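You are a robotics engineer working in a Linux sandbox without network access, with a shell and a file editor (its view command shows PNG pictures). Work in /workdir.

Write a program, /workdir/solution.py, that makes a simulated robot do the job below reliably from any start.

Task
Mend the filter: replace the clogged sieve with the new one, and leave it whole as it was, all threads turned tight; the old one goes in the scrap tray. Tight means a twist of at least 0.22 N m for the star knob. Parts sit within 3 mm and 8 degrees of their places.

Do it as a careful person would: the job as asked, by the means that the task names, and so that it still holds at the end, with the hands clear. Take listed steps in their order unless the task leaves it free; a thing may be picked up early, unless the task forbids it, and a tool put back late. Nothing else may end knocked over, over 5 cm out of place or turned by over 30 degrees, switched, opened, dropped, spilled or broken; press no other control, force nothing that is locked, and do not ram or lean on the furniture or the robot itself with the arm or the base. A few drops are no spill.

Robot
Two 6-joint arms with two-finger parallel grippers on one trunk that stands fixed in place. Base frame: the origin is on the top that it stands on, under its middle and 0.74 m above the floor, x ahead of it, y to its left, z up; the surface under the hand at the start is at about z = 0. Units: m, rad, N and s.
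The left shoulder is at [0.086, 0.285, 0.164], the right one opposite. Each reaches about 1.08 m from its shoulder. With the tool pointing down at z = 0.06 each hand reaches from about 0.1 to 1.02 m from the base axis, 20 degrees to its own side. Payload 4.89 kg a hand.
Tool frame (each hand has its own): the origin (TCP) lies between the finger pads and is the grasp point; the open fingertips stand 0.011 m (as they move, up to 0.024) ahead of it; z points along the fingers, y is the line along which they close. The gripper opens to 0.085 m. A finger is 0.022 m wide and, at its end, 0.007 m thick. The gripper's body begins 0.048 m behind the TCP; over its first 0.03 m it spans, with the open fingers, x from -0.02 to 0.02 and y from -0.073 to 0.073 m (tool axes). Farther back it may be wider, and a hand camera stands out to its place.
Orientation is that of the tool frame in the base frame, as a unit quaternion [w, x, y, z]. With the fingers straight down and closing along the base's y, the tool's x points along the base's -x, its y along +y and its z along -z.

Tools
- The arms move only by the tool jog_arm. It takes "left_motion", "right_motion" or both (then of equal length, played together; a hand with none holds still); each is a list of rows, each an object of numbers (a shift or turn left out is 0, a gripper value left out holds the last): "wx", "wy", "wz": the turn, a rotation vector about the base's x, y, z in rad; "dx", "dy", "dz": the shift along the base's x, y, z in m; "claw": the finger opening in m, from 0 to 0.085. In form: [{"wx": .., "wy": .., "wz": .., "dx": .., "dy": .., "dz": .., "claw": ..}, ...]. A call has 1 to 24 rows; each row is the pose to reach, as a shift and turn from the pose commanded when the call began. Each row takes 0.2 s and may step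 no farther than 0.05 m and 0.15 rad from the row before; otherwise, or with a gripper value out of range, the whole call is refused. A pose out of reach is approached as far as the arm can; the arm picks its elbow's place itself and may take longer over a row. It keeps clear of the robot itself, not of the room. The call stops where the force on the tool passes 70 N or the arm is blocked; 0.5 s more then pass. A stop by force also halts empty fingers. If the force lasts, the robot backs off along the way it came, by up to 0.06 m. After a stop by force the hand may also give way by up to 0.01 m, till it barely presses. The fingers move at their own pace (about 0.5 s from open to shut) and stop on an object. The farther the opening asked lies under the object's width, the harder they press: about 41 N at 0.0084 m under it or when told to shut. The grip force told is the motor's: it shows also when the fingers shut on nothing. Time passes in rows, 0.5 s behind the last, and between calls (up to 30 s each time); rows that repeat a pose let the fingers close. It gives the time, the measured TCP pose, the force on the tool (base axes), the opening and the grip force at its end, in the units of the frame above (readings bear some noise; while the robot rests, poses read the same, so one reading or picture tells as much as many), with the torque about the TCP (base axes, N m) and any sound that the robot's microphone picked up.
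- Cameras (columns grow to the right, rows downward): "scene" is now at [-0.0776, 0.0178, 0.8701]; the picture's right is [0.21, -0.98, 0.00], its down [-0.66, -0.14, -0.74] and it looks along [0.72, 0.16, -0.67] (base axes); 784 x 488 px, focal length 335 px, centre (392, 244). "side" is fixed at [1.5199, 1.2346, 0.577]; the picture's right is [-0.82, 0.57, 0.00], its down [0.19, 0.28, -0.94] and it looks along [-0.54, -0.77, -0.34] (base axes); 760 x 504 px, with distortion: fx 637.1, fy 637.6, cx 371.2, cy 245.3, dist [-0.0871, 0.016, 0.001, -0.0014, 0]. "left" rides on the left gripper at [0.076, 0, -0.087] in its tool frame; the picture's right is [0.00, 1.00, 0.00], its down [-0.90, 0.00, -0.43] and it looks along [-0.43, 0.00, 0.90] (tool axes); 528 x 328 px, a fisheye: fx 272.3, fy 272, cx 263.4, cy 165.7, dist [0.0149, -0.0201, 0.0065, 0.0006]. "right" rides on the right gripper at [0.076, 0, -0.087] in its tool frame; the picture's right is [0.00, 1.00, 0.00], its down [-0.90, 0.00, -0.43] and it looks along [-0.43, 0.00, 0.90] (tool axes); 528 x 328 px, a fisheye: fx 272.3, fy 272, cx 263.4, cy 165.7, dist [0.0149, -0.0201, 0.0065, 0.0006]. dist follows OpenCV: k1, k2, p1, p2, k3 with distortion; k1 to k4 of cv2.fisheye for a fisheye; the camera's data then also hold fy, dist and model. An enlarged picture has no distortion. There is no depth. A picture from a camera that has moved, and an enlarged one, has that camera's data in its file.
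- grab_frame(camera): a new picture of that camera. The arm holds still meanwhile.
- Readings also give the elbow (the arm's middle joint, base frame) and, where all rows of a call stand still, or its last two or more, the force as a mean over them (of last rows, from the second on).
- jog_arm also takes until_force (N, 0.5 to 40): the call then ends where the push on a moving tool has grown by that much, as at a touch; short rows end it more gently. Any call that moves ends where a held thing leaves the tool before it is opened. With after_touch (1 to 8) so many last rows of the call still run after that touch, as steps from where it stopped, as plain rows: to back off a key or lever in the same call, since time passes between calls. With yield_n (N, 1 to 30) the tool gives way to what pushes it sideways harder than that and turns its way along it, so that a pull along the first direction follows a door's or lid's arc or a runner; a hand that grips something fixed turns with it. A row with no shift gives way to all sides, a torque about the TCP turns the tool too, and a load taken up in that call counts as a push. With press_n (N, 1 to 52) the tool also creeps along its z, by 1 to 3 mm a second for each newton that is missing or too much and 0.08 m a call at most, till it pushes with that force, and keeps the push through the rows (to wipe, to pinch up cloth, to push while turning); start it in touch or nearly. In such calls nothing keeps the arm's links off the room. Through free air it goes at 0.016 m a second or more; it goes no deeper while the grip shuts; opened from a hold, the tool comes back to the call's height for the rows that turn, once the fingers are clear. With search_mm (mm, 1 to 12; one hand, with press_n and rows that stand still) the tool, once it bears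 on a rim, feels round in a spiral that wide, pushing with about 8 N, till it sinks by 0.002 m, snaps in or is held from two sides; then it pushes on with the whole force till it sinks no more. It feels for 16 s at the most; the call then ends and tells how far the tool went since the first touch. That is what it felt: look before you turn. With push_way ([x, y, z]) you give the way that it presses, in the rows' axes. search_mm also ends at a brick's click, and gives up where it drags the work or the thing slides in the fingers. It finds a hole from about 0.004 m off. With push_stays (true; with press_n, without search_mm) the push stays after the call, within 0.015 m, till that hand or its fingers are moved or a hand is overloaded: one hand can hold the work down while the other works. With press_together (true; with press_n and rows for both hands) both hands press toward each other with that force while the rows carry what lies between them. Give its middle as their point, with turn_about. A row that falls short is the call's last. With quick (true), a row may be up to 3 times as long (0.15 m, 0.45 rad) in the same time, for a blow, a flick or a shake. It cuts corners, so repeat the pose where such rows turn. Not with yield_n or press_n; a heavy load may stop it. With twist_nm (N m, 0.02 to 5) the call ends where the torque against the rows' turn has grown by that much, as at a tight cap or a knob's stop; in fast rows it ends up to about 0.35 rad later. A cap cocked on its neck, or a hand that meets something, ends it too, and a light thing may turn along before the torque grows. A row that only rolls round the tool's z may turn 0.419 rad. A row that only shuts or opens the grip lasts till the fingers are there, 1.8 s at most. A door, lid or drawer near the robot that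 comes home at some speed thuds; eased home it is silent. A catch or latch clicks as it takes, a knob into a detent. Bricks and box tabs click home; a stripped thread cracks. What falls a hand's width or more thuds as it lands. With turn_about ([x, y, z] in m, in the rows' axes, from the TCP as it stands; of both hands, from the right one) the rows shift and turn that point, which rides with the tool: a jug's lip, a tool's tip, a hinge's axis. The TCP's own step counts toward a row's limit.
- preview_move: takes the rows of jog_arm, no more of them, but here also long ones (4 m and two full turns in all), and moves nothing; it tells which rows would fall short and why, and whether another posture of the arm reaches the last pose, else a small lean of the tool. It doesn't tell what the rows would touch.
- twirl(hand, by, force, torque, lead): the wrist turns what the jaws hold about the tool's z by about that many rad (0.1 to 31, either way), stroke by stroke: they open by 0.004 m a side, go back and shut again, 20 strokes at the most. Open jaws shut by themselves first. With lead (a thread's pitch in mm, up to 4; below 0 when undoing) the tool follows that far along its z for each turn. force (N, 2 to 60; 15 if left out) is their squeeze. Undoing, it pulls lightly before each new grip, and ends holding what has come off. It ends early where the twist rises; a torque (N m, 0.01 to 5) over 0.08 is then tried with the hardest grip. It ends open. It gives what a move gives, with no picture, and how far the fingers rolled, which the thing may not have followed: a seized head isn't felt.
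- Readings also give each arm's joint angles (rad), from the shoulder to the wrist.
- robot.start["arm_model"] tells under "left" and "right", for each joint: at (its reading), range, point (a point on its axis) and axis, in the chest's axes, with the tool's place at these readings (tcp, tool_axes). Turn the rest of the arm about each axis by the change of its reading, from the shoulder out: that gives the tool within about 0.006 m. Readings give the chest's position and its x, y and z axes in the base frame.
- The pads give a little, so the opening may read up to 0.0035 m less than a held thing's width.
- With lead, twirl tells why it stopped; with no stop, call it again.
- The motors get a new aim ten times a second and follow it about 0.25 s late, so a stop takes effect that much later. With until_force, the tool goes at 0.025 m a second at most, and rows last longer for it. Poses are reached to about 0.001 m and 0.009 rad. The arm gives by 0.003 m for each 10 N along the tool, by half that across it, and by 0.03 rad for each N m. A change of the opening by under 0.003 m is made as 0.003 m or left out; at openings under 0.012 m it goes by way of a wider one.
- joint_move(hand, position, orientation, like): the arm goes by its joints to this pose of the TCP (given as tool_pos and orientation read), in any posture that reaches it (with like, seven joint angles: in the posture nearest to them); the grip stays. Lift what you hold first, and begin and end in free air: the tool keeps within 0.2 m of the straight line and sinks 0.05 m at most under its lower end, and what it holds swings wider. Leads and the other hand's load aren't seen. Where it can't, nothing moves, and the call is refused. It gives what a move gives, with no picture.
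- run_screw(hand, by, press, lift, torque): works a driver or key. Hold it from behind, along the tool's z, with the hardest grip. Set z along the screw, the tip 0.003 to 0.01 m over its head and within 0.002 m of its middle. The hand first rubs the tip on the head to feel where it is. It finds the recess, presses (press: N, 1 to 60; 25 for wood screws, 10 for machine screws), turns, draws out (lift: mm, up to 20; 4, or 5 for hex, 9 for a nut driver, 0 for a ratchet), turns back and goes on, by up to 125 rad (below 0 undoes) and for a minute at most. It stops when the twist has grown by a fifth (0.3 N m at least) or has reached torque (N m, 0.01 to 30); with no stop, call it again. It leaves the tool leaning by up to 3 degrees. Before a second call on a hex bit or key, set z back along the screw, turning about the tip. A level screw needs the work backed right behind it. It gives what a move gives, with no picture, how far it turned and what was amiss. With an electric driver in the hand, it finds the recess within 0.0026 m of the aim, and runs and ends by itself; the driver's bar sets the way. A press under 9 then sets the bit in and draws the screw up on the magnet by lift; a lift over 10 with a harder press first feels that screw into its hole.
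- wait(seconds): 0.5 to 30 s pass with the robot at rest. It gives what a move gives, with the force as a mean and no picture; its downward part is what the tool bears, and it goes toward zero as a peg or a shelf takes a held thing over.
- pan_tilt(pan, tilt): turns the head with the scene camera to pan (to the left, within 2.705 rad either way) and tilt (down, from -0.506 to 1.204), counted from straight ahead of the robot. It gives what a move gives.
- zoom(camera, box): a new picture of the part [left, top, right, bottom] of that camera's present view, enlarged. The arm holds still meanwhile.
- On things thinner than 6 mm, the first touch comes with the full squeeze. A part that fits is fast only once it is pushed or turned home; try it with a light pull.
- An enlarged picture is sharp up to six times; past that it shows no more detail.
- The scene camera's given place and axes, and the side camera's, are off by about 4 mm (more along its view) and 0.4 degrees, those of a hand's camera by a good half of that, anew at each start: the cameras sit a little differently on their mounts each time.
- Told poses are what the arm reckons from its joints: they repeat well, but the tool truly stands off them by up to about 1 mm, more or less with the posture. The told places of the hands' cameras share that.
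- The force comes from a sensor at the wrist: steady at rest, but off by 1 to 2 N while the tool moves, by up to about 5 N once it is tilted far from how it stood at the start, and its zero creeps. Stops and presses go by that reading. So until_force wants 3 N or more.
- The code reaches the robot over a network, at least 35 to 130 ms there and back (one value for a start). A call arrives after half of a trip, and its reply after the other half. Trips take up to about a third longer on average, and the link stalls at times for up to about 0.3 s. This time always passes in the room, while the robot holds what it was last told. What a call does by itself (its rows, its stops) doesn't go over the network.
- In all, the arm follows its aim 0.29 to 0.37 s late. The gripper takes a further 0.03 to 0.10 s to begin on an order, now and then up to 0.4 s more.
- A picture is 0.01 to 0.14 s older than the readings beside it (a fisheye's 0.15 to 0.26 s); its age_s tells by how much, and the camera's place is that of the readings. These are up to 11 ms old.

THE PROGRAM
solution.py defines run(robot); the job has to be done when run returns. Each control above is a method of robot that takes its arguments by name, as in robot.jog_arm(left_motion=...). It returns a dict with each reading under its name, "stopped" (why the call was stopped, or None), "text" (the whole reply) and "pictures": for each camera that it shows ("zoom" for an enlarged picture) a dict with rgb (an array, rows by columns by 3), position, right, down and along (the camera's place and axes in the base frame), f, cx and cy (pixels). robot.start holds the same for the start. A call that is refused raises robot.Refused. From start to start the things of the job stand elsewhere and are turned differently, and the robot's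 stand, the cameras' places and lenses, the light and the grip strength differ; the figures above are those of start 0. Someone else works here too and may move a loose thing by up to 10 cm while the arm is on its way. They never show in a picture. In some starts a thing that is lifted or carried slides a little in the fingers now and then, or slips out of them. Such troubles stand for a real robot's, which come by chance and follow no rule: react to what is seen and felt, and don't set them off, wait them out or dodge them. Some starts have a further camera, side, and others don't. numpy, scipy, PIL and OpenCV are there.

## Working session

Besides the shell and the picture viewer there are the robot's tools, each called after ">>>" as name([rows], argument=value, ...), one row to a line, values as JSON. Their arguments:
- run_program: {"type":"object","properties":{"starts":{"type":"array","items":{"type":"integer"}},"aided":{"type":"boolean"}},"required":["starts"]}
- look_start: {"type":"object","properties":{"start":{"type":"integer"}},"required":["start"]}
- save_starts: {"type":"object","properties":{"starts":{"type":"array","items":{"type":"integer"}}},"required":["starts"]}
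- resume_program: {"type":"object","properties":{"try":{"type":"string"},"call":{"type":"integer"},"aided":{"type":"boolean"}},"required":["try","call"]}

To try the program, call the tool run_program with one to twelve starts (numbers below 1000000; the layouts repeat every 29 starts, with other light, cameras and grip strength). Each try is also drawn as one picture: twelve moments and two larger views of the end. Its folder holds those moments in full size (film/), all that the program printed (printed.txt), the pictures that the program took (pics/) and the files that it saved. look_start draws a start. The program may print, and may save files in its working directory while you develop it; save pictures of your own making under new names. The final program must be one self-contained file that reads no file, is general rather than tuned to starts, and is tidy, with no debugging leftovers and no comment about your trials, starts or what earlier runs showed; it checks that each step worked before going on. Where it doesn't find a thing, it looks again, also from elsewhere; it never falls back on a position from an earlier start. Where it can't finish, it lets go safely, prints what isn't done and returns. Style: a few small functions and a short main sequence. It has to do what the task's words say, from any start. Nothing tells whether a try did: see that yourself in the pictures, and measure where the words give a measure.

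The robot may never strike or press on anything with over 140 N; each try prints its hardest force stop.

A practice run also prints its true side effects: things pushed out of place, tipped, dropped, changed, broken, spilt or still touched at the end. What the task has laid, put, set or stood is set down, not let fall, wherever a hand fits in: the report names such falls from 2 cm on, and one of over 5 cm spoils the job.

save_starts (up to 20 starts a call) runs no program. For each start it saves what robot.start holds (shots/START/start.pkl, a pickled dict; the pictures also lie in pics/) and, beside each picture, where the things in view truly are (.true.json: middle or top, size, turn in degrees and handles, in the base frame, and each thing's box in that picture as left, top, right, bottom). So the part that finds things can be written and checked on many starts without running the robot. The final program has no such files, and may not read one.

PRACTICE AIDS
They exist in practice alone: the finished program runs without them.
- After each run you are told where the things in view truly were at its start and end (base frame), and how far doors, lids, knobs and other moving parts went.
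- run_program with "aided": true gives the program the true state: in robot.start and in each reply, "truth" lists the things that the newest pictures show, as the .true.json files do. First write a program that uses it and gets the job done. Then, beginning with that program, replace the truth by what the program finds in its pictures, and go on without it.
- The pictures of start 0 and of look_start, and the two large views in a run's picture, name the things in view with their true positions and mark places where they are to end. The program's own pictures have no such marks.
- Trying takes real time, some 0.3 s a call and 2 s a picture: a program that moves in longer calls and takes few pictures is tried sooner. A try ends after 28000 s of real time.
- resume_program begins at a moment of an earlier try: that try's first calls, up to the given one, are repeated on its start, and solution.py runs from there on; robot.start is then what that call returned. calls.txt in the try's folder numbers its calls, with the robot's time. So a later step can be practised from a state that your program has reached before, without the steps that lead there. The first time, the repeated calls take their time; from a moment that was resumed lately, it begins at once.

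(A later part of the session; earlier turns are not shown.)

>>> run_program(starts=[2], aided=true)

```text
start 2: the program ran to its end; ended at 6 s after 25 calls; force stops 0; side effects: none; picture: runs/003_start2/film.png
truly, at the start (base frame, m): new sieve middle [0.906, 0.037, 0.026], turned -34.0 degrees; coarse strainer middle [0.86, 0.21, 0.075], turned 90.0 degrees; splash baffle middle [0.86, 0.21, 0.093], turned 90.0 degrees; filter lid middle [0.86, 0.21, 0.099], turned 90.0 degrees; star knob middle [0.86, 0.21, 0.131], turned 90.0 degrees; scrap tray top [0.962, 0.396, 0.004], turned 115.0 degrees; leaflet middle [0.513, 0.154, 0.133], turned 92.0 degrees; mask box middle [0.48, -0.29, 0.04], turned 94.0 degrees
truly, at the end (base frame, m): new sieve middle [0.906, 0.037, 0.026], turned -34.0 degrees; coarse strainer middle [0.86, 0.21, 0.075], turned 90.0 degrees; splash baffle middle [0.86, 0.21, 0.093], turned 90.0 degrees; filter lid middle [0.86, 0.21, 0.099], turned 90.0 degrees; star knob middle [0.86, 0.21, 0.131], turned 90.0 degrees; clogged sieve middle [0.86, 0.21, 0.04], turned 90.0 degrees; scrap tray top [0.962, 0.396, 0.004], turned 115.0 degrees; suction filter middle [0.86, 0.21, 0.067], turned 90.0 degrees; scrap tray middle [0.962, 0.396, 0.014], turned 115.0 degrees; leaflet middle [0.513, 0.154, 0.133], turned 92.0 degrees; mask box middle [0.48, -0.29, 0.04], turned 94.0 degrees
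14, 0.5891]
left joints allow a turn about the tool's z of: [3.142, -2.967]
chest position: [0.0001, 0.0001, 0.1639]
chest axes: [[1.0, -0.0001, 0.0], [0.0001, 1.0, 0.0], [0.0, 0.0, 1.0]]
head pan, tilt: [0.182, 0.684]
dict_keys(['stopped', 'text', 't', 'left_tool_pos', 'left_orientation', 'left_ft_force', 'left_moment', 'left_finger_gap', 'left_grasp_force', 'left_joint angles', 'left_elbow', 'left hand out of reach, approached as far as the arm can', 'right_tool_pos', 'right_orientation', 'right_ft_force', 'right_moment', 'right_finger_gap', 'right_grasp_force', 'right_joint angles', 'right_elbow', "left joints allow a turn about the tool's z of", 'chest position', 'chest axes', 'head pan, tilt', 'truth', 'pictures']) dict_keys([])
taken
{'position': array([0.7796, 0.2138, 0.2766]), 'right': array([ 2.e-04,  1.e+00, -5.e-04]), 'down': array([ 0.9012, -0.    ,  0.4333]), 'along': array([ 4.333e-01, -6.000e-04, -9.012e-01]), 'f': 644.8, 'cx': 262.0, 'cy': 222.8, 'age_s': 0.161, 'rgb': (528, 528, 3)}
[{'name': 'new sieve', 'centre': [0.906, 0.037, 0.026], 'size': [0.066, 0.066, 0.052], 'yaw': -34.0, 'tilt': 0, 'foot_top_z': [0.0, 0.052]}, {'name': 'coarse strainer', 'centre': [0.86, 0.21, 0.075], 'size': [0.078, 0.078, 0.018], 'yaw': 90.0, 'tilt': 0, 'foot_top_z': [0.066, 0.084]}, {'name': 'splash baffle', 'centre': [0.86, 0.21, 0.093], 'size': [0.06, 0.06, 0.018], 'yaw': 90.0, 'tilt': 0, 'foot_top_z': [0.084, 0.102]}, {'name': 'filter lid', 'centre': [0.86, 0.21, 0.099], 'size': [0.098, 0.098, 0.042], 'yaw': 90.0, 'tilt': 0, 'foot_top_z': [0.078, 0.12]}, {'name': 'star knob', 'centre': [0.86, 0.21, 0.131], 'size': [0.041, 0.036, 0.021], 'yaw': 90.0, 'tilt': 0, 'foot_top_z': [0.12, 0.141]}, {'name': 'clogged sieve', 'centre': [0.86, 0.21, 0.04], 'size': [0.066, 0.066, 0.052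], 'yaw': 90.0, 'tilt': 0, 'foot_top_z': [0.014, 0.066]}, {'name': 'scrap tray', 'top': [0.962, 0.396, 0.004], 'size': [0.124, 0.114], 'yaw': 115.0}, {'name': 'suction filter', 'centre': [0.86, 0.21, 0.067], 'size': [0.16, 0.124, 0.134], 'yaw': 90.0, 'tilt': 0, 'foot_top_z': [0.0, 0.134]}, {'name': 'scrap tray', 'centre': [0.962, 0.396, 0.014], 'size': [0.13, 0.12, 0.028], 'yaw': 115.0, 'tilt': 0, 'foot_top_z': [0.0, 0.028]}, {'name': 'leaflet', 'centre': [0.513, 0.154, 0.133], 'size': [0.42, 0.193, 0.265], 'yaw': 92.0, 'tilt': 0, 'foot_top_z': [0.0, 0.265]}, {'name': 'mask box', 'centre': [0.48, -0.29, 0.04], 'size': [0.18, 0.1, 0.08], 'yaw': 94.0, 'tilt': 0, 'foot_top_z': [0.0, 0.08]}]
```

```bash
cd /workdir; ls runs/ runs/003_start2 runs/003_start2/*/; cat runs/003_start2/printed.txt | cut -c1-400; cat runs/003_start2/calls.txt | cut -c1-200
```

```text
runs/:
003_start2

runs/003_start2:
calls.txt
film
film.png
pics
printed.txt
solution.py

runs/003_start2/film/:
00_0s.png
01_0s.png
02_0s.png
03_6s.png
04_6s.png
05_6s.png
06_6s.png
07_6s.png
08_6s.png
09_6s.png
10_6s.png
11_6s.png

runs/003_start2/pics/:
000_left.json
000_left.png
000_right.json
000_right.png
000_scene.json
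000_scene.png
000_side.json
000_side.png
001_zoom.json
001_zoom.png
002_zoom.json
002_zoom.png
003_zoom.json
003_zoom.png
004_zoom.json
004_zoom.png
005_zoom.json
005_zoom.png
006_zoom.json
006_zoom.png
007_zoom.json
007_zoom.png
022_left.json
022_left.png
025_left.json
025_left.png
026_zoom.json
026_zoom.png
2.25 times; it has an f, cx and cy of its own
{'position': array([1.2561, 1.013 , 0.4301]), 'right': array([-0.8846,  0.4664,  0.    ]), 'down': array([ 0.1435,  0.2721, -0.9515]), 'along': array([-0.4438, -0.8417, -0.3076]), 'f': 1433.3, 'cx': 38.5, 'cy': 287.9, 'age_s': 0.051, 'rgb': (505, 760, 3)}
L [0.86, 0.21, 0.33] left hand would fall short: row 1 (row 1: joint 3 at its end (1 is at the shoulder); short by 0.007 m and 0.0 rad; no clear posture reaches the last pose from here; it does with the tool turned by [0.0, -0.262, 0.0] rad about the base axes)
L [0.86, 0.21, 0.2] every row is in reach
L [1.0, -0.05, 0.3] left hand would fall short: row 1 (row 1: joint 3 at its end (1 is at the shoulder); short by 0.233 m and 0.0 rad; no clear posture reaches the last pose from here)
L [1.0, -0.05, 0.05] left hand would fall short: row 1 (row 1: joint 3 at its end (1 is at the shoulder); short by 0.166 m and 0.0 rad; no clear posture reaches the last pose from here)
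L [1.013, -0.049, 0.15] left hand would fall short: row 1 (row 1: joint 3 at its end (1 is at the shoulder); short by 0.198 m and 0.0 rad; no clear posture reaches the last pose from here)
L [0.88, -0.1, 0.05] left hand would fall short: row 1 (row 1: joint 3 at its end (1 is at the shoulder); short by 0.069 m and 0.0 rad; no clear posture reaches the last pose from here; it does with the tool turned by [-0.367, -0.367, 0.0] rad about the base axes)
R [0.86, 0.21, 0.33] right hand would fall short: row 1 (row 1: joint 3 at its end (1 is at the shoulder); short by 0.21 m and 0.0 rad; no clear posture reaches the last pose from here)
R [0.86, 0.21, 0.2] right hand would fall short: row 1 (row 1: joint 3 at its end (1 is at the shoulder); short by 0.17 m and 0.0 rad; no clear posture reaches the last pose from here)
R [0.86, 0.26, 0.2] right hand would fall short: row 1 (row 1: joint 3 at its end (1 is at the shoulder); short by 0.206 m and 0.0 rad; no clear posture reaches the last pose from here)
R [1.0, -0.05, 0.3] right hand would fall short: row 1 (row 1: joint 3 at its end (1 is at the shoulder); short by 0.199 m and 0.0 rad; no clear posture reaches the last pose from here)
R [1.0, -0.05, 0.05] right hand would fall short: row 1 (row 1: joint 3 at its end (1 is at the shoulder); short by 0.127 m and 0.0 rad; no clear posture reaches the last pose from here)
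R [1.013, 0.05, 0.05] right hand would fall short: row 1 (row 1: joint 3 at its end (1 is at the shoulder); short by 0.194 m and 0.0 rad; no clear posture reaches the last pose from here)
R [0.88, -0.1, 0.05] every row is in reach
t: 4.3
left_tool_pos: [0.8541, 0.2135, 0.3285]
left_orientation: [0.001, -0.001, 1.0, -0.001]
left_ft_force: [-0.6, -0.3, -0.4]
left_moment: [0.04, -0.05, -0.02]
left_finger_gap: 0.0851
left_grasp_force: 0.1
left_joint angles: [0.091, 1.037, 0.0, 0.028, 1.068, 1.571, 0.093]
left_elbow: [0.4238, 0.38, 0.38]
left hand out of reach, approached as far as the arm can: row 10 (row 10: joint 3 at its end (1 is at the shoulder); short by 0.007 m and 0.0 rad)
right_tool_pos: [0.4623, -0.1088, 0.3772]
right_orientation: [0.001, -0.001, 1.0, 0.0]
right_ft_force: [0.1, -0.1, 0.1]
right_moment: [0.0, 0.01, 0.0]
right_finger_gap: 0.0851
right_grasp_force: 0.1
right_joint angles: [0.391, -0.002, 0.0, 1.496, 1.496, 1.571, 0.391]
right_elbow: [0.057, -0.414, 0.5891]
left joints allow a turn about the tool's z of: [3.142, -2.967]
chest position: [0.0001, 0.0001, 0.1639]
chest axes: [[1.0, -0.0001, 0.0], [0.0001, 1.0, 0.0], [0.0, 0.0, 1.0]]
head pan, tilt: [0.182, 0.684]
dict_keys(['stopped', 'text', 't', 'left_tool_pos', 'left_orientation', 'left_ft_force', 'left_moment', 'left_finger_gap', 'left_grasp_force', 'left_joint angles', 'left_elbow', 'left hand out of reach, approached as far as the arm can', 'right_tool_pos', 'right_orientation', 'right_ft_force', 'right_moment', 'right_finger_gap', 'right_grasp_force', 'right_joint angles', 'right_elbow', "left joint
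taken
{'position': array([0.7796, 0.2138, 0.2766]), 'right': array([ 2.e-04,  1.e+00, -5.e-04]), 'down': array([ 0.9012, -0.    ,  0.4333]), 'along': array([ 4.333e-01, -6.000e-04, -9.012e-01]), 'f': 644.8, 'cx': 262.0, 'cy': 222.8, 'age_s': 0.161, 'rgb': (528, 528, 3)}
[{'name': 'new sieve', 'centre': [0.906, 0.037, 0.026], 'size': [0.066, 0.066, 0.052], 'yaw': -34.0, 'tilt': 0, 'foot_top_z': [0.0, 0.052]}, {'name': 'coarse strainer', 'centre': [0.86, 0.21, 0.075], 'size': [0.078, 0.078, 0.018], 'yaw': 90.0, 'tilt': 0, 'foot_top_z': [0.066, 0.084]}, {'name': 'splash baffle', 'centre': [0.86, 0.21, 0.093], 'size': [0.06, 0.06, 0.018], 'yaw': 90.0, 'tilt': 0, 'foo
1 0.1 s zoom
2 0.2 s zoom
3 0.2 s zoom
4 0.3 s zoom
5 0.4 s zoom
6 0.5 s zoom
7 0.5 s zoom
8 0.6 s preview_move
9 0.7 s preview_move
10 0.8 s preview_move
11 0.8 s preview_move
12 0.9 s preview_move
13 1.0 s preview_move
14 1.0 s preview_move
15 1.1 s preview_move
16 1.2 s preview_move
17 1.2 s preview_move
18 1.3 s preview_move
19 1.4 s preview_move
20 1.4 s preview_move
21 4.3 s jog_arm
22 4.3 s grab_frame
23 6.0 s jog_arm
24 6.0 s grab_frame
25 6.1 s zoom
```

```bash
cd /workdir; cat > mont.py <<'E'
import sys
from PIL import Image
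def mont(files,out,cols=2,scale=1.0):
    ims=[Image.open(f).convert('RGB') if isinstance(f,str) else f for f in files]
    if scale!=1: ims=[i.resize((int(i.width*scale),int(i.height*scale)),Image.LANCZOS) for i in ims]
    w=max(i.width for i in ims);h=max(i.height for i in ims)
    rows=(len(ims)+cols-1)//cols
    W=Image.new('RGB',(w*min(cols,len(ims)),h*rows))
    for i,im in enumerate(ims): W.paste(im,((i%cols)*w,(i//cols)*h))
    W.save(out)
if __name__=='__main__':
    mont(sys.argv[4:],sys.argv[1],int(sys.argv[2]),float(sys.argv[3]))
E
P=runs/003_start2/pics; python3 mont.py view/a.png 2 1 $P/001_zoom.png $P/002_zoom.png $P/003_zoom.png $P/004_zoom.png ; python3 mont.py view/b.png 2 1 $P/005_zoom.png $P/006_zoom.png $P/007_zoom.png $P/026_zoom.png; python3 mont.py view/c.png 2 1.4 $P/022_left.png $P/025_left.png
```

```text
(no output)
```

View /workdir/view/a.png

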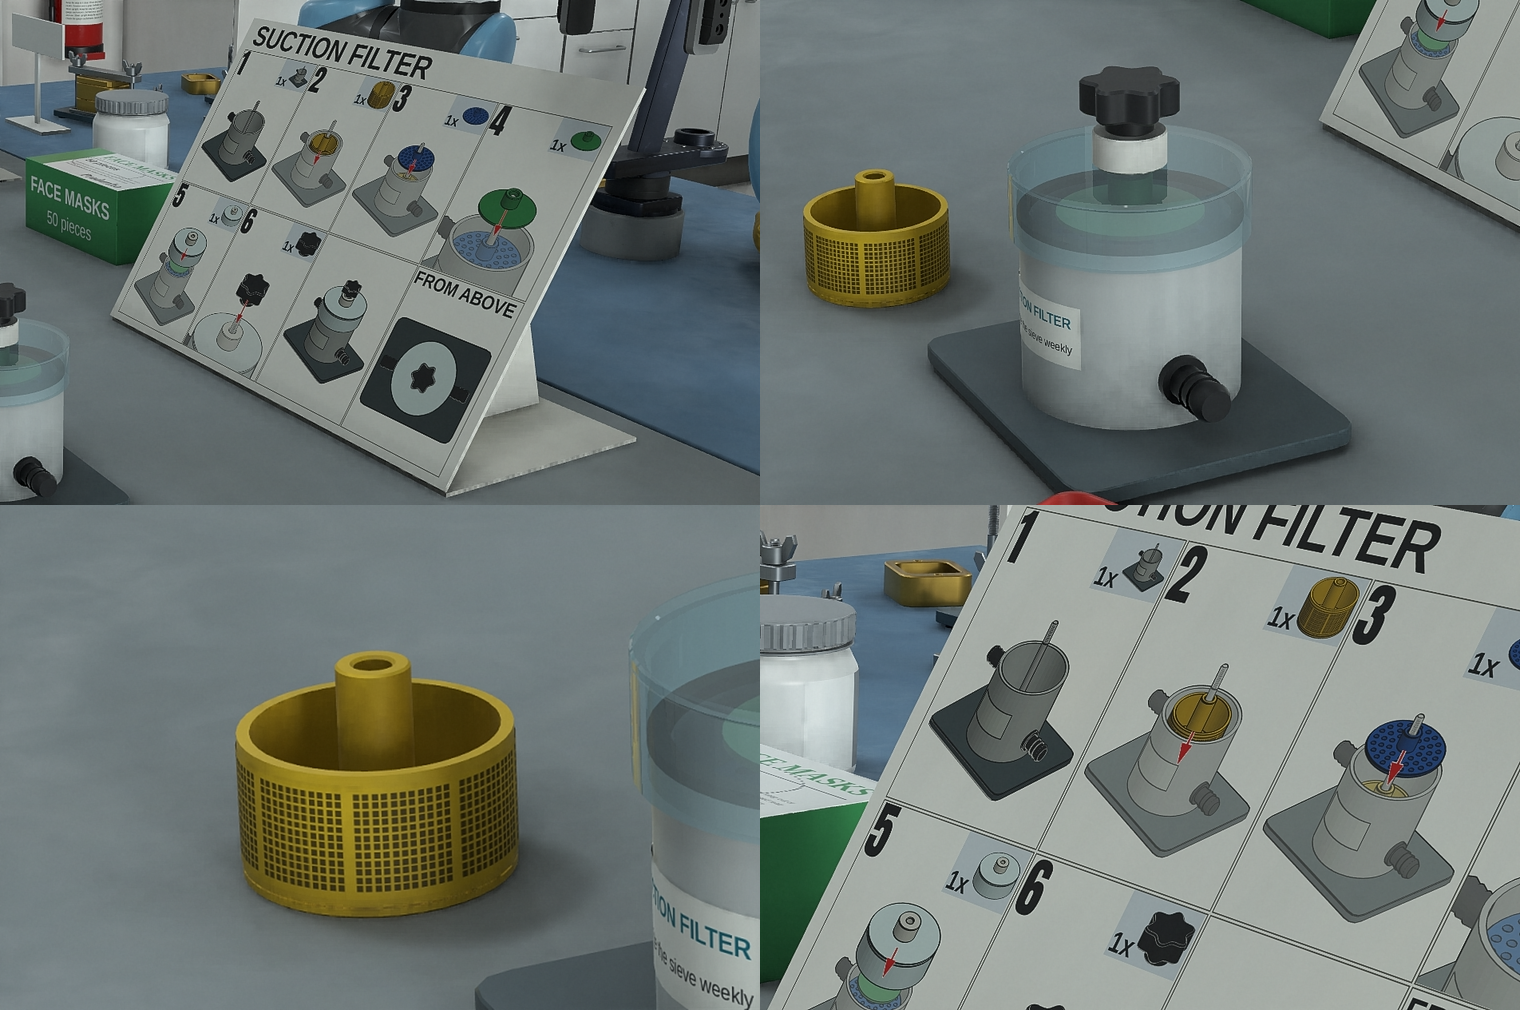

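View /workdir/view/b.png

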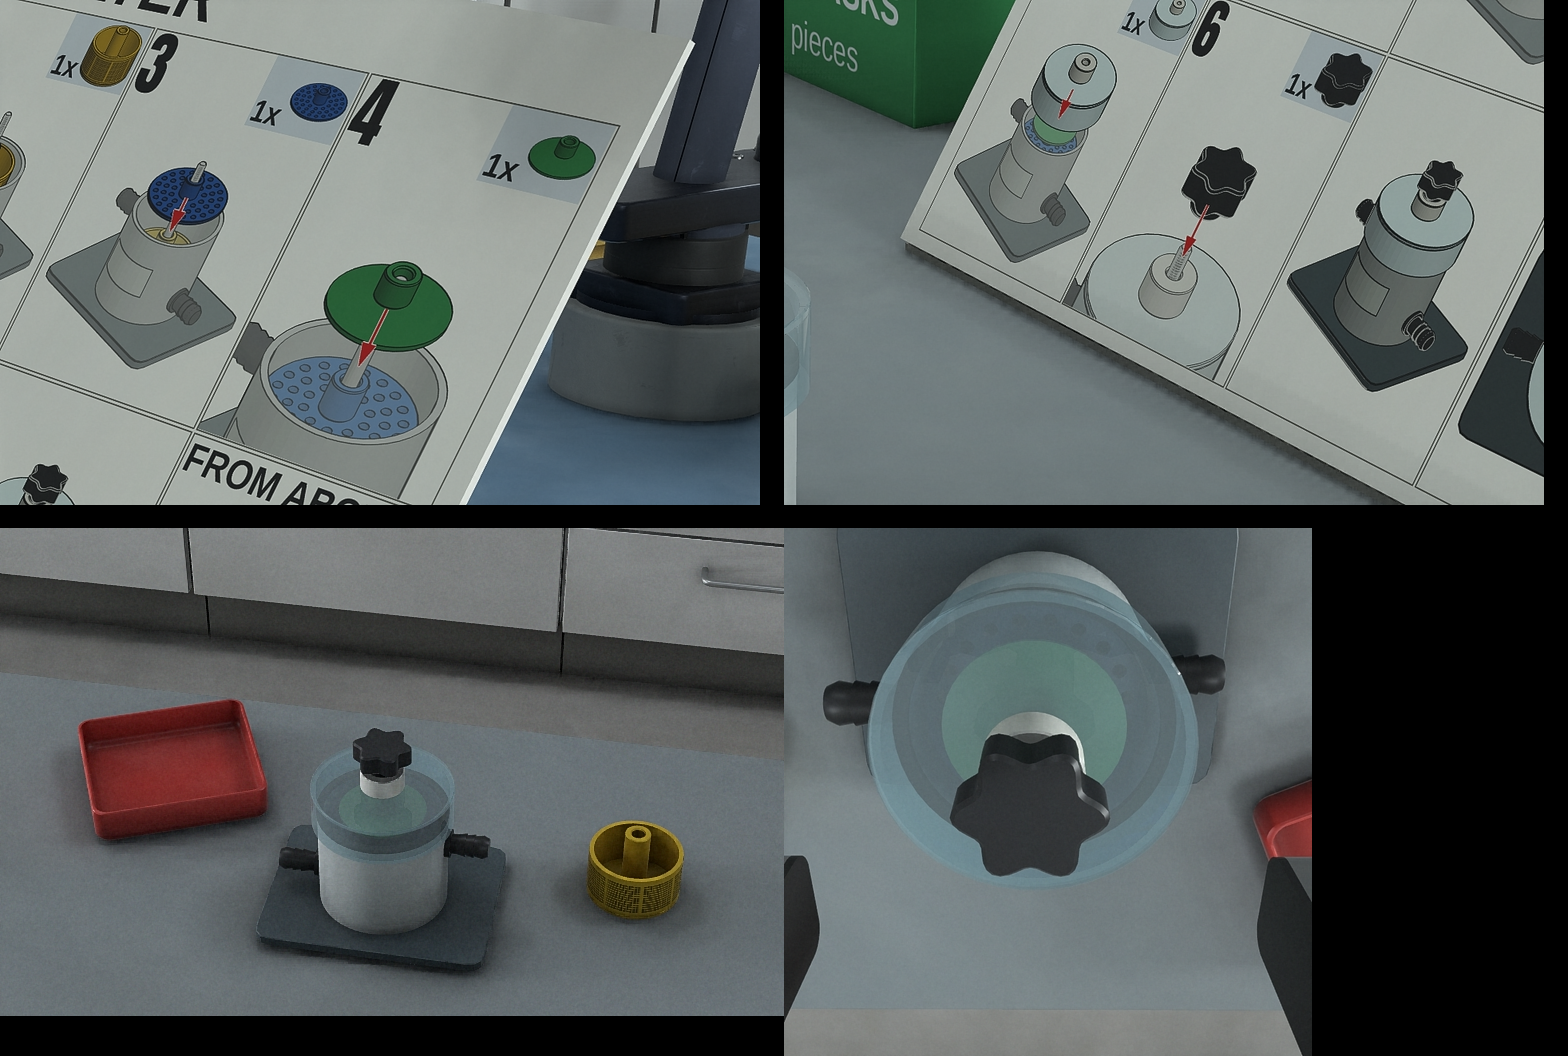

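View /workdir/view/c.png

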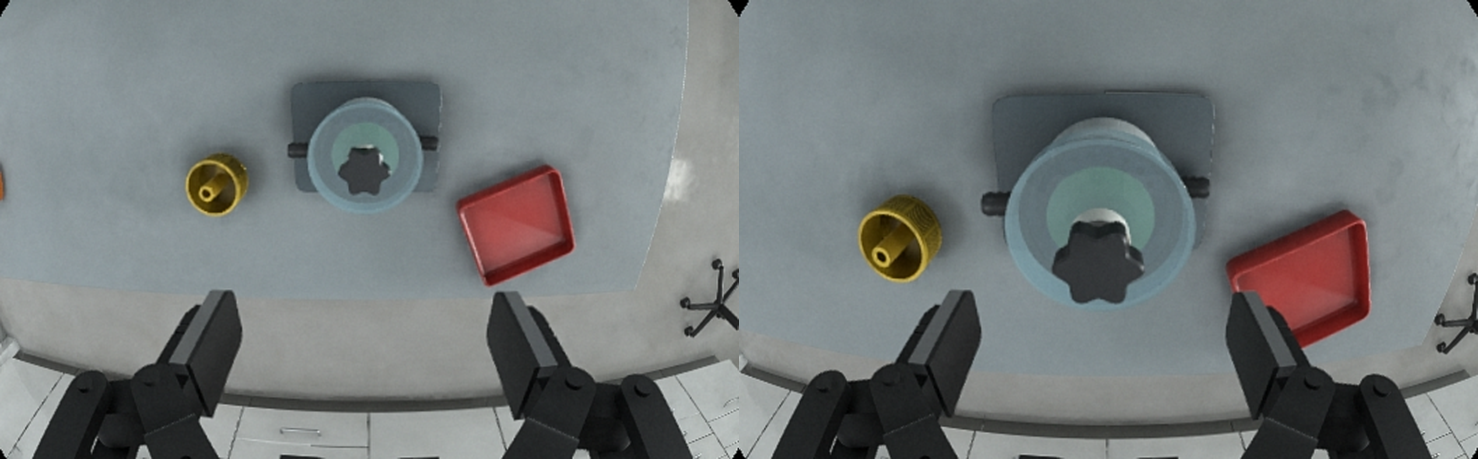

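```bash
cd /workdir; cat > geo.py <<'E'
import json, numpy as np, cv2
from PIL import Image
def load(p):
    c=json.load(open(p+'.json'))
    c={k:(np.array(v) if isinstance(v,list) else v) for k,v in c.items()}
    c['rgb']=np.array(Image.open(p+'.png').convert('RGB'))
    return c
def ray(c,uv):
    uv=np.atleast_2d(np.array(uv,float))
    K=np.array([[c['f'],0,c['cx']],[0,c.get('fy',c['f']),c['cy']],[0,0,1]])
    if c.get('model')=='fisheye': n=cv2.fisheye.undistortPoints(uv[:,None],K,c['dist'])[:,0]
    elif c.get('model')=='radial': n=cv2.undistortPoints(uv[:,None],K,c['dist'])[:,0]
    else: n=(uv-[c['cx'],c['cy']])/c['f']
    return n[:,:1]*c['right']+n[:,1:]*c['down']+c['along']
def onz(c,uv,z):
    d=ray(c,uv); return c['position']+d*((z-c['position'][2])/d[:,2])[:,None]
def proj(c,P):
    P=np.atleast_2d(P)-c['position']
    q=np.stack([P@c['right'],P@c['down'],P@c['along']],1)
    K=np.array([[c['f'],0,c['cx']],[0,c.get('fy',c['f']),c['cy']],[0,0,1]])
    n=q[:,:2]/q[:,2:]
    if c.get('model')=='fisheye': return cv2.fisheye.distortPoints(n[:,None],K,c['dist'])[:,0]
    if c.get('model')=='radial': return cv2.projectPoints(q,np.zeros(3),np.zeros(3),K,c['dist'])[0][:,0]
    return n*c['f']+[c['cx'],c['cy']]
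def ortho(c,z,x0,x1,y0,y1,res):
    xs=np.arange(x1,x0,-res); ys=np.arange(y1,y0,-res)
    X,Y=np.meshgrid(xs,ys,indexing='ij')
    uv=proj(c,np.stack([X.ravel(),Y.ravel(),np.full(X.size,z)],1)).astype(np.float32).reshape(*X.shape,2)
    return cv2.remap(c['rgb'],uv[...,0],uv[...,1],cv2.INTER_LINEAR)
def tri(cs,uvs):
    A=np.zeros((3,3));b=np.zeros(3)
    for c,uv in zip(cs,uvs):
        d=ray(c,uv)[0];d/=np.linalg.norm(d);M=np.eye(3)-np.outer(d,d);A+=M;b+=M@c['position']
    return np.linalg.solve(A,b)
E
python3 -c "
from geo import *
from mont import mont
ims=[]
for s in [2,7,15,20]:
    c=load(f'shots/{s}/pics/000_scene')
    o=ortho(c,0,0.2,1.3,-0.9,0.9,0.0025).copy()
    for x in np.arange(0.2,1.3,0.1): cv2.line(o,(0,int((1.3-x)/.0025)),(10,int((1.3-x)/.0025)),(255,255,0)); cv2.putText(o,'%.1f'%x,(12,int((1.3-x)/.0025)),0,.35,(255,255,0))
    for y in np.arange(-0.9,0.9,0.1): cv2.line(o,(int((0.9-y)/.0025),0),(int((0.9-y)/.0025),10),(255,255,0)); cv2.putText(o,'%.1f'%y,(int((0.9-y)/.0025)-8,22),0,.35,(255,255,0))
    ims.append(Image.fromarray(o))
mont(ims,'view/a.png',2)
c=load('runs/003_start2/pics/001_zoom')
print('leaflet foot',onz(c,[[112,318],[447,494],[636,439]],0))
print('leaflet top',onz(c,[[252,19],[645,88]],0.265))
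c=load('runs/003_start2/pics/000_side')
print('table',onz(c,[[107,178],[226,503]],0))
c=load('shots/0/pics/000_side')
print('table',onz(c,[[91,184],[384,452],[661,320]],0))
c=load('shots/1/pics/000_side')
print('table',onz(c,[[596,403],[665,265]],0))
"
```

```text
leaflet foot [[ 0.61780887 -0.05320866  0.        ]
 [ 0.60257642  0.36493069  0.        ]
 [ 0.41528084  0.36075968  0.        ]]
leaflet top [[ 0.48554495 -0.03992943  0.265     ]
 [ 0.46491181  0.36892249  0.265     ]]
table [[ 1.07385863 -1.22076982  0.        ]
 [ 1.14529861  0.49719539  0.        ]]
table [[ 1.08206891 -1.22519293  0.        ]
 [ 1.08340649  0.63711315  0.        ]
 [ 0.37745686  0.62828821  0.        ]]
table [[1.08533896 0.63665732 0.        ]
 [0.06451185 0.62871882 0.        ]]
```

View /workdir/view/a.png

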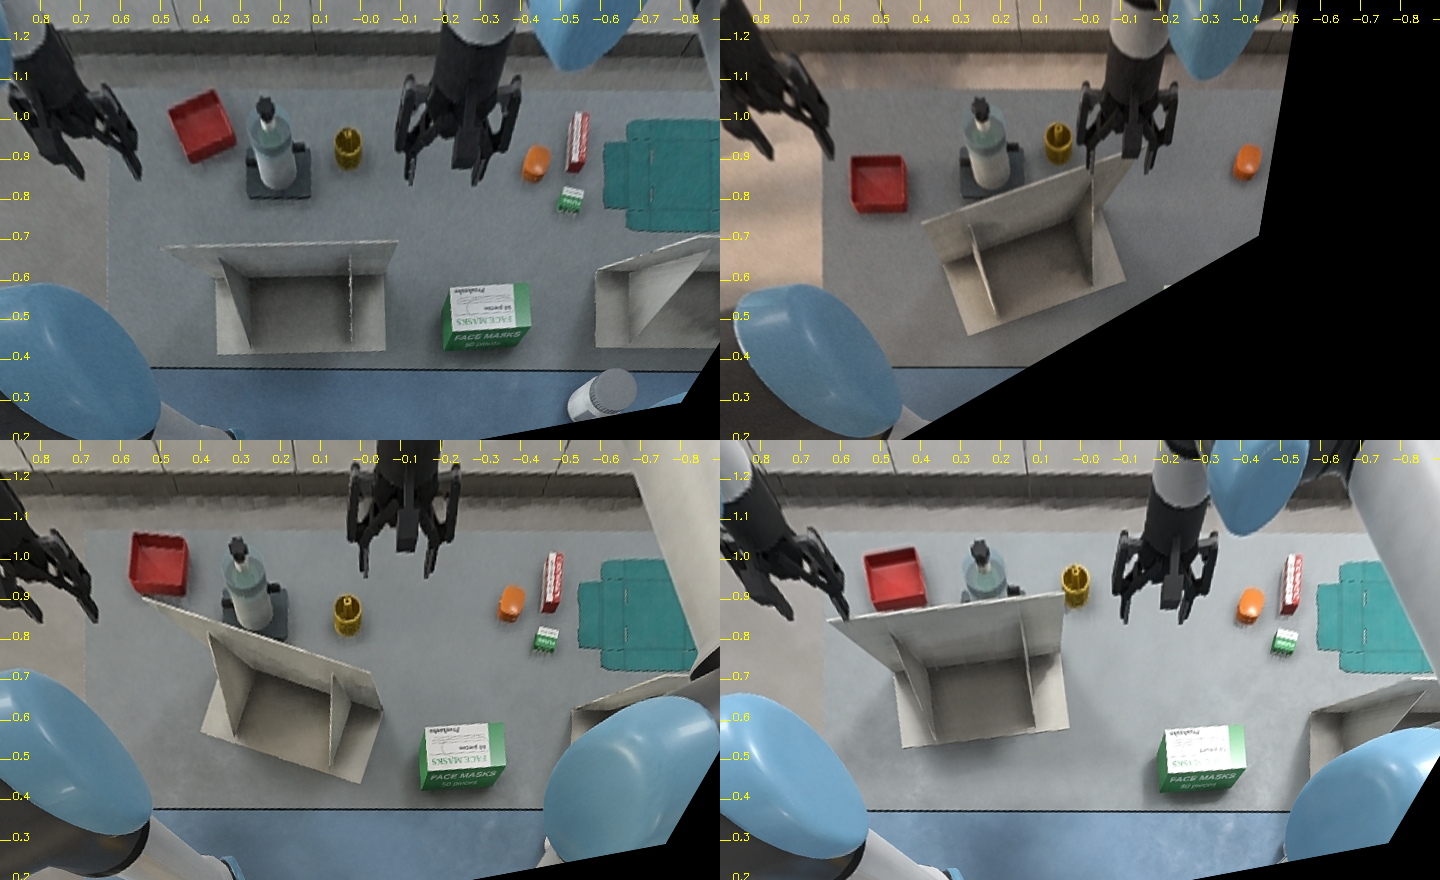

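```bash
cd /workdir; cat > kin.py <<'E'
import numpy as np, json, glob
from scipy.spatial.transform import Rotation as Rot
SIDE={'left':1,'right':-1}
def truth(s):
    th={}
    for f in glob.glob(f'/workdir/shots/{s%29}/pics/*.true.json'):
        for t in json.load(open(f))['things']: th[t['name']]=t
    return th
def tool(yaw=0.,lean=(0,0,0)):
    return (Rot.from_rotvec(lean)*Rot.from_rotvec([0,0,yaw])).as_matrix()@np.diag([-1.,1,-1])
def links(hand,p,R):
    s=SIDE[hand];B=np.array([0.06,0.42*s,0.164]);z=R[:,2]
    W=p-0.242*z;d=W-B
    a=np.arctan2(d[1],d[0])+s*np.arcsin(0.134/np.hypot(d[0],d[1]))
    u=np.array([np.cos(a),np.sin(a),0]);n=np.array([-u[1],u[0],0])
    v=np.cross(z,n);v/=np.linalg.norm(v)
    W1=W-0.1*v
    r,h=(W1-B)@u,W1[2]-B[2];D=np.hypot(r,h)
    if D>0.816: return None
    el=np.arctan2(h,r)+np.arccos((D*D+.425**2-.392**2)/(2*D*.425))
    E=B+.425*(np.cos(el)*u+[0,0,np.sin(el)])
    o=-s*n
    return [(B+.138*o,E+.138*o,.055),(E+.147*o,E+.007*o,.058),(E+.007*o,W1-.127*o,.04),(W1-.147*o,W1,.042),(W1-.01*v,W+.01*v,.042),(W-.02*z,p-.1*z,.042),
        (p-.1*z,p-.087*z+.076*R[:,0],.028),(p-.06*z-.04*R[:,1],p-.06*z+.04*R[:,1],.025),(p-.06*z,p,.022)]
def board(c,yaw):
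    a=np.radians(yaw);w=np.array([np.cos(a),np.sin(a),0]);f=np.array([w[1],-w[0],0])
    return np.array([c[0],c[1],0])+.0965*f,w,(-.135*f+[0,0,.265])/np.hypot(.135,.265)
def clear(L,b,each=False):
    o,w,up=b;out=[]
    for A,B,r in L:
        P=A+np.linspace(0,1,15)[:,None]*(B-A)-o
        Q=np.clip(P@w,-.21,.21)[:,None]*w+np.clip(P@up,0,.297)[:,None]*up
        out.append(np.linalg.norm(P-Q,axis=1).min()-r)
    return out if each else min(out)
E
cat > maps.py <<'E'
from kin import *
import cv2
from mont import mont
from PIL import Image
ims=[]
res=0.01;S=4
for s in range(29):
    th=truth(s);lf=th['leaflet'];b=board(lf['centre'],lf['yaw'])
    xs=np.arange(1.08,0.5,-res);ys=np.arange(0.64,-0.25,-res)
    im=np.zeros((len(xs),len(ys),3),np.uint8)
    for i,x in enumerate(xs):
        for j,y in enumerate(ys):
            L=links('left',np.array([x,y,0.028]),tool(0))
            if L is None: continue
            c=clear(L,b)
            L2=links('left',np.array([x,y,0.028]),tool(np.pi));c2=clear(L2,b)
            im[i,j]=(0,160,0) if c>0.02 else (0,100,100) if c2>0.02 else (110,110,0) if max(c,c2)>0.01 else (70,50,0) if max(c,c2)>0 else (60,60,60)
    im=cv2.resize(im,None,fx=S,fy=S,interpolation=0)
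    px=lambda p:(int((0.64-p[1])/res*S),int((1.08-p[0])/res*S))
    def rect(c,sz,yaw,col):
        a=np.radians(yaw);w=np.array([np.cos(a),np.sin(a)]);f=np.array([w[1],-w[0]])
        cv2.polylines(im,[np.array([px(np.array(c[:2])+i*w*sz[0]/2+j*f*sz[1]/2) for i,j in((1,1),(1,-1),(-1,-1),(-1,1))])],True,col,1)
    rect(lf['centre'],lf['size'],lf['yaw'],(255,255,255))
    t=th['scrap tray'];tp=t.get('top',t.get('centre'));rect(tp,[.13,.12],t['yaw'],(255,0,0))
    k=th['star knob']['centre'];rect(k,[.16,.124],90,(100,100,255))
    cv2.circle(im,px(th['new sieve']['centre']),int(.033/res*S),(255,255,0),1)
    cv2.putText(im,str(s),(320,20),0,.6,(255,255,255))
    ims.append(Image.fromarray(im))
    cf=clear(links('left',np.array([k[0],k[1],0.075]),tool(0)),b)
    L=links('left',np.array([tp[0],tp[1],0.065]),tool(0))
    print(s,'filter %.3f'%cf,'tray',None if L is None else round(clear(L,b),3))
mont(ims,'view/a.png',5)
E
python3 maps.py
```

```text
0 filter 0.081 tray 0.065
1 filter 0.071 tray 0.025
2 filter 0.092 tray -0.016
3 filter 0.070 tray 0.045
4 filter 0.059 tray 0.068
5 filter 0.084 tray 0.126
6 filter 0.075 tray 0.119
7 filter 0.102 tray 0.187
8 filter 0.083 tray 0.129
9 filter 0.072 tray 0.047
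10 filter 0.056 tray 0.013
11 filter 0.079 tray 0.146
12 filter 0.066 tray 0.058
13 filter 0.076 tray 0.164
14 filter 0.099 tray 0.11
15 filter 0.052 tray None
16 filter 0.090 tray 0.098
17 filter 0.067 tray 0.057
18 filter 0.082 tray 0.093
19 filter 0.066 tray 0.052
20 filter 0.057 tray 0.059
21 filter 0.079 tray 0.085
22 filter 0.065 tray 0.07
23 filter 0.074 tray 0.141
24 filter 0.091 tray 0.095
25 filter 0.052 tray 0.061
26 filter 0.081 tray 0.072
27 filter 0.080 tray 0.157
28 filter 0.092 tray -0.007
```

View /workdir/view/a.png

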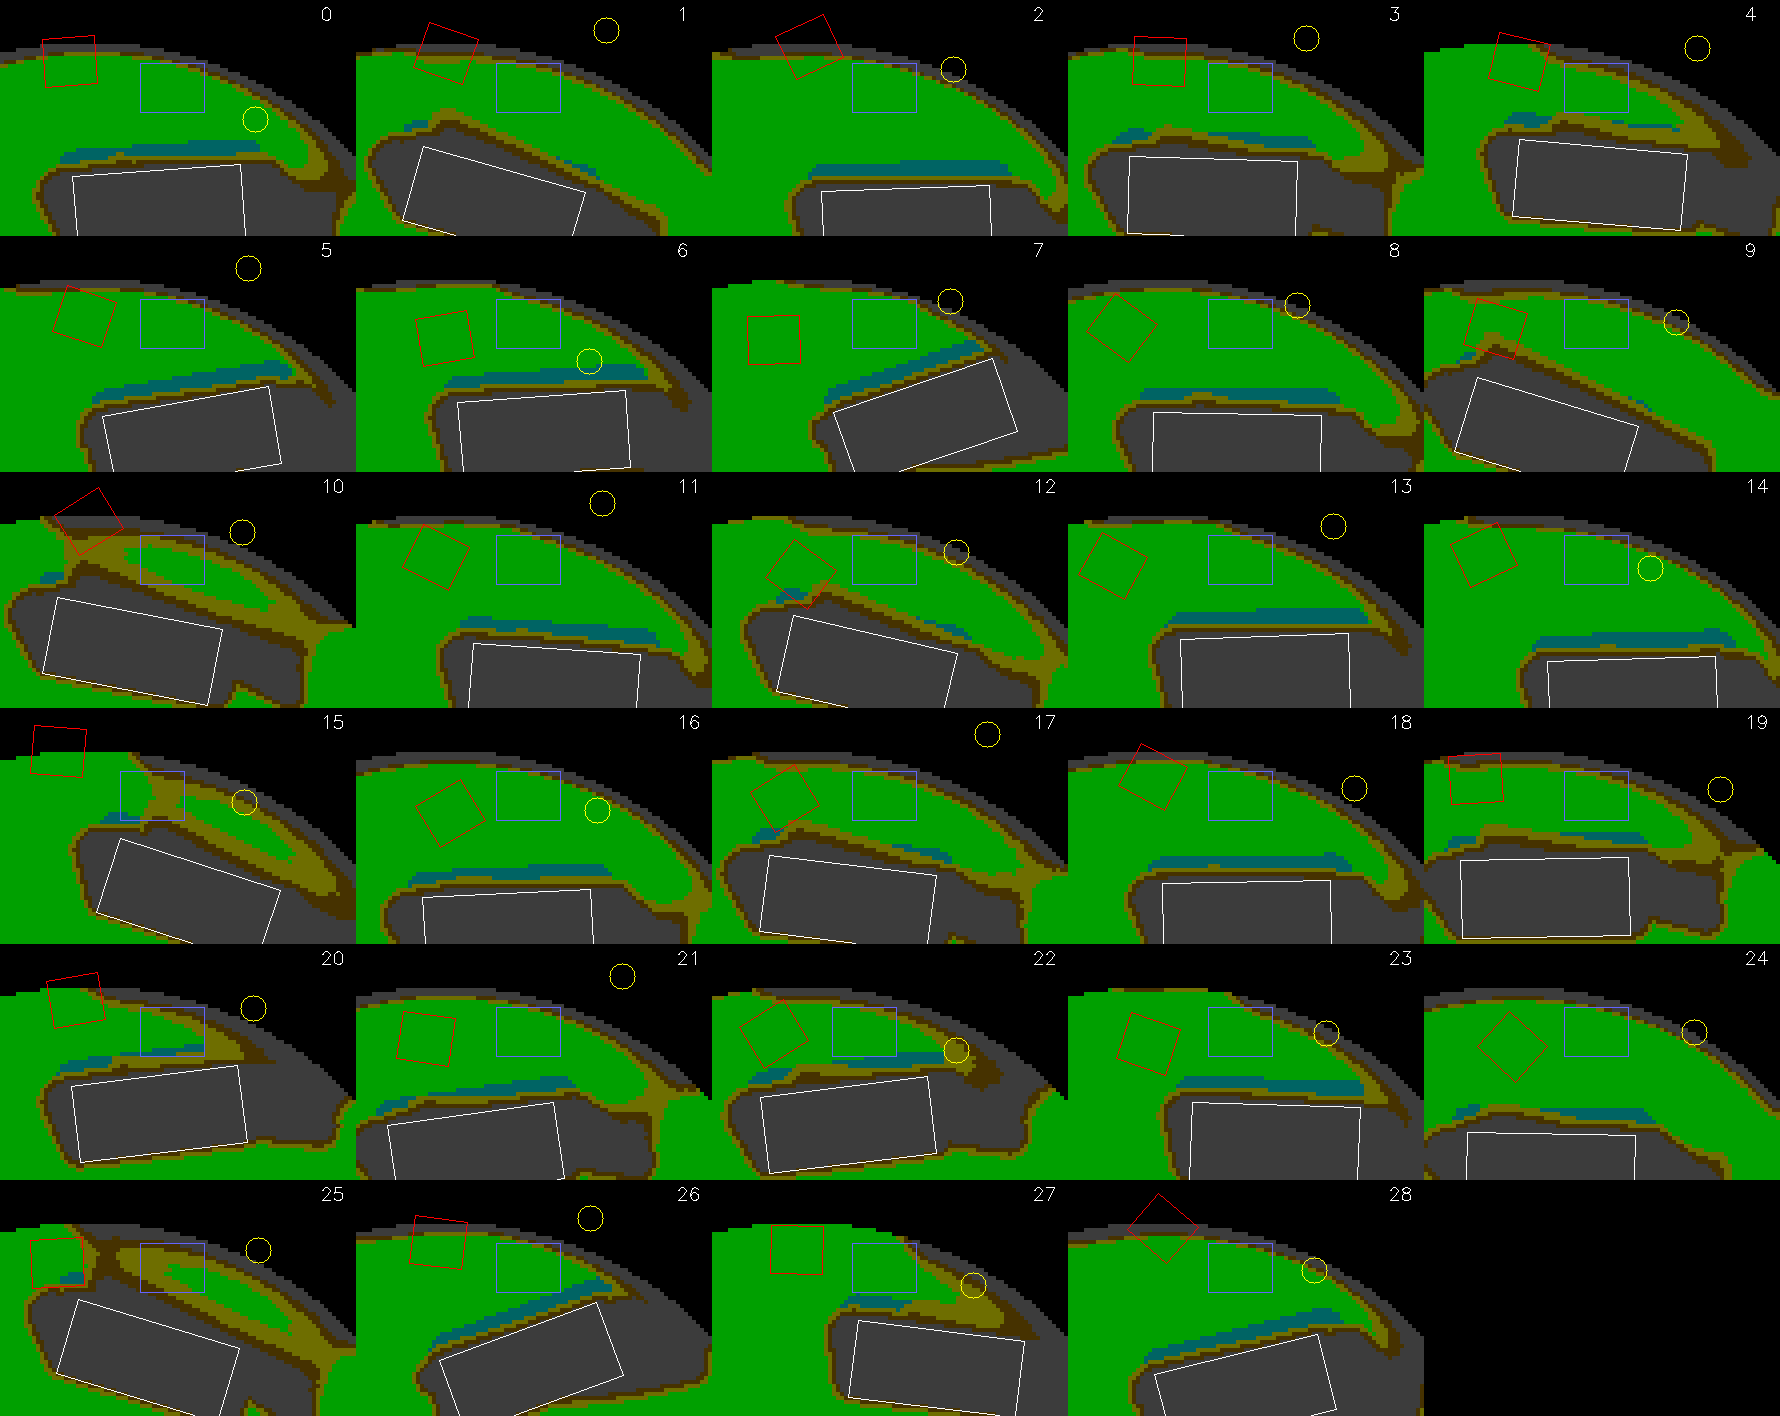

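```bash
cd /workdir; cat > devlib.py <<'E'
import numpy as np
from scipy.spatial.transform import Rotation as Rot
np.set_printoptions(precision=4,suppress=True,linewidth=200)
def tool(yaw=0.,lean=(0,0,0)):
    return (Rot.from_rotvec(lean)*Rot.from_rotvec([0,0,yaw])).as_matrix()@np.diag([-1.,1,-1])
class Arm:
    def __init__(s,robot,hand):
        s.r=robot;s.h=hand;s.last=robot.start
    def upd(s,r):
        if s.h+'_tool_pos' in r: s.last=r
        return r
    def g(s,k): return np.array(s.last[s.h+'_'+k])
    @property
    def p(s): return s.g('tool_pos')
    @property
    def R(s): return Rot.from_quat(s.g('orientation'),scalar_first=True).as_matrix()
    def show(s,tag=''):
        known={'stopped','text','t','pictures','truth','chest position','chest axes','head pan, tilt'}
        ex={k:v for k,v in s.last.items() if k not in known and not k.startswith(('left_','right_'))}
        print(tag,'t',s.last['t'],'p',s.p,'rv',Rot.from_matrix(s.R@np.diag([-1.,1,-1])).as_rotvec(),'F',s.g('ft_force'),'M',s.g('moment'),'gap',s.g('finger_gap'),s.g('grasp_force'),s.last['stopped'],ex)
    def jog(s,rows,**k):
        return s.upd(s.r.jog_arm(**{s.h+'_motion':rows},**k))
    def rel(s,d=(0,0,0),w=(0,0,0),claw=None,step=0.04,wstep=0.14,hold=0,**k):
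        d=np.array(d,float);w=np.array(w,float)
        n=max(1,int(np.ceil(max(np.linalg.norm(d)/step,np.linalg.norm(w)/wstep))))
        parts=int(np.ceil(n/(24-hold)));m=int(np.ceil(n/parts))
        for _ in range(parts):
            rows=[dict(zip(('dx','dy','dz','wx','wy','wz'),map(float,np.r_[d,w]*min(i,m)/m/parts))) for i in range(1,m+1+hold)]
            if claw is not None:
                for r in rows:r['claw']=claw
            r=s.jog(rows,**k)
            if r['stopped']:break
        return r
    def to(s,p,R=None,**k):
        w=np.zeros(3) if R is None else Rot.from_matrix(R@s.R.T).as_rotvec()
        return s.rel(np.array(p)-s.p,w,**k)
    def claw(s,c): return s.jog([dict(claw=c)])
    def pic(s): return s.r.grab_frame(camera=s.h)
    def zoom(s,box=(164,110,364,310)): return s.r.zoom(camera=s.h,box=list(box))
def tr(r,*names):
    for t in r.get('truth',[]):
        if not names or t['name'] in names: print('   T',t['name'],t.get('centre'),t['yaw'],t.get('tilt'),t.get('foot_top_z'))
E
cat > e1.py <<'E'
def run(robot):
    a=Arm(robot,'left')
    a.to([0.74,0.3,0.33]);a.show()
    a.to([0.86,0.21,0.2],tool(0),claw=0.055);a.show()
    a.to([0.86,0.21,0.2],tool(0));a.show()
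    a.to([0.86,0.21,0.152],tool(0),until_force=5);a.show()
    a.to([0.86,0.21,0.152],tool(0));a.show()
    tr(a.zoom(),'star knob')
    a.claw(0.0);a.show('grip')
    tr(a.zoom(),'star knob')
    for i in range(8):
        a.rel(w=(0,0,0.03),hold=2);a.show('turn')
    tr(a.zoom(),'star knob')
    a.rel(w=(0,0,0.8),hold=2);a.show('turn')
    tr(a.zoom(),'star knob')
    a.rel(w=(0,0,1.047),hold=2);a.show('turn')
    tr(a.zoom(),'star knob')
    r=a.upd(robot.twirl(hand='left',by=-6.28,force=15,lead=-1.25));a.show('twirl');print(r['text'])
    tr(a.zoom(),'star knob')
E
cat devlib.py e1.py > solution.py
```

```text
(no output)
```

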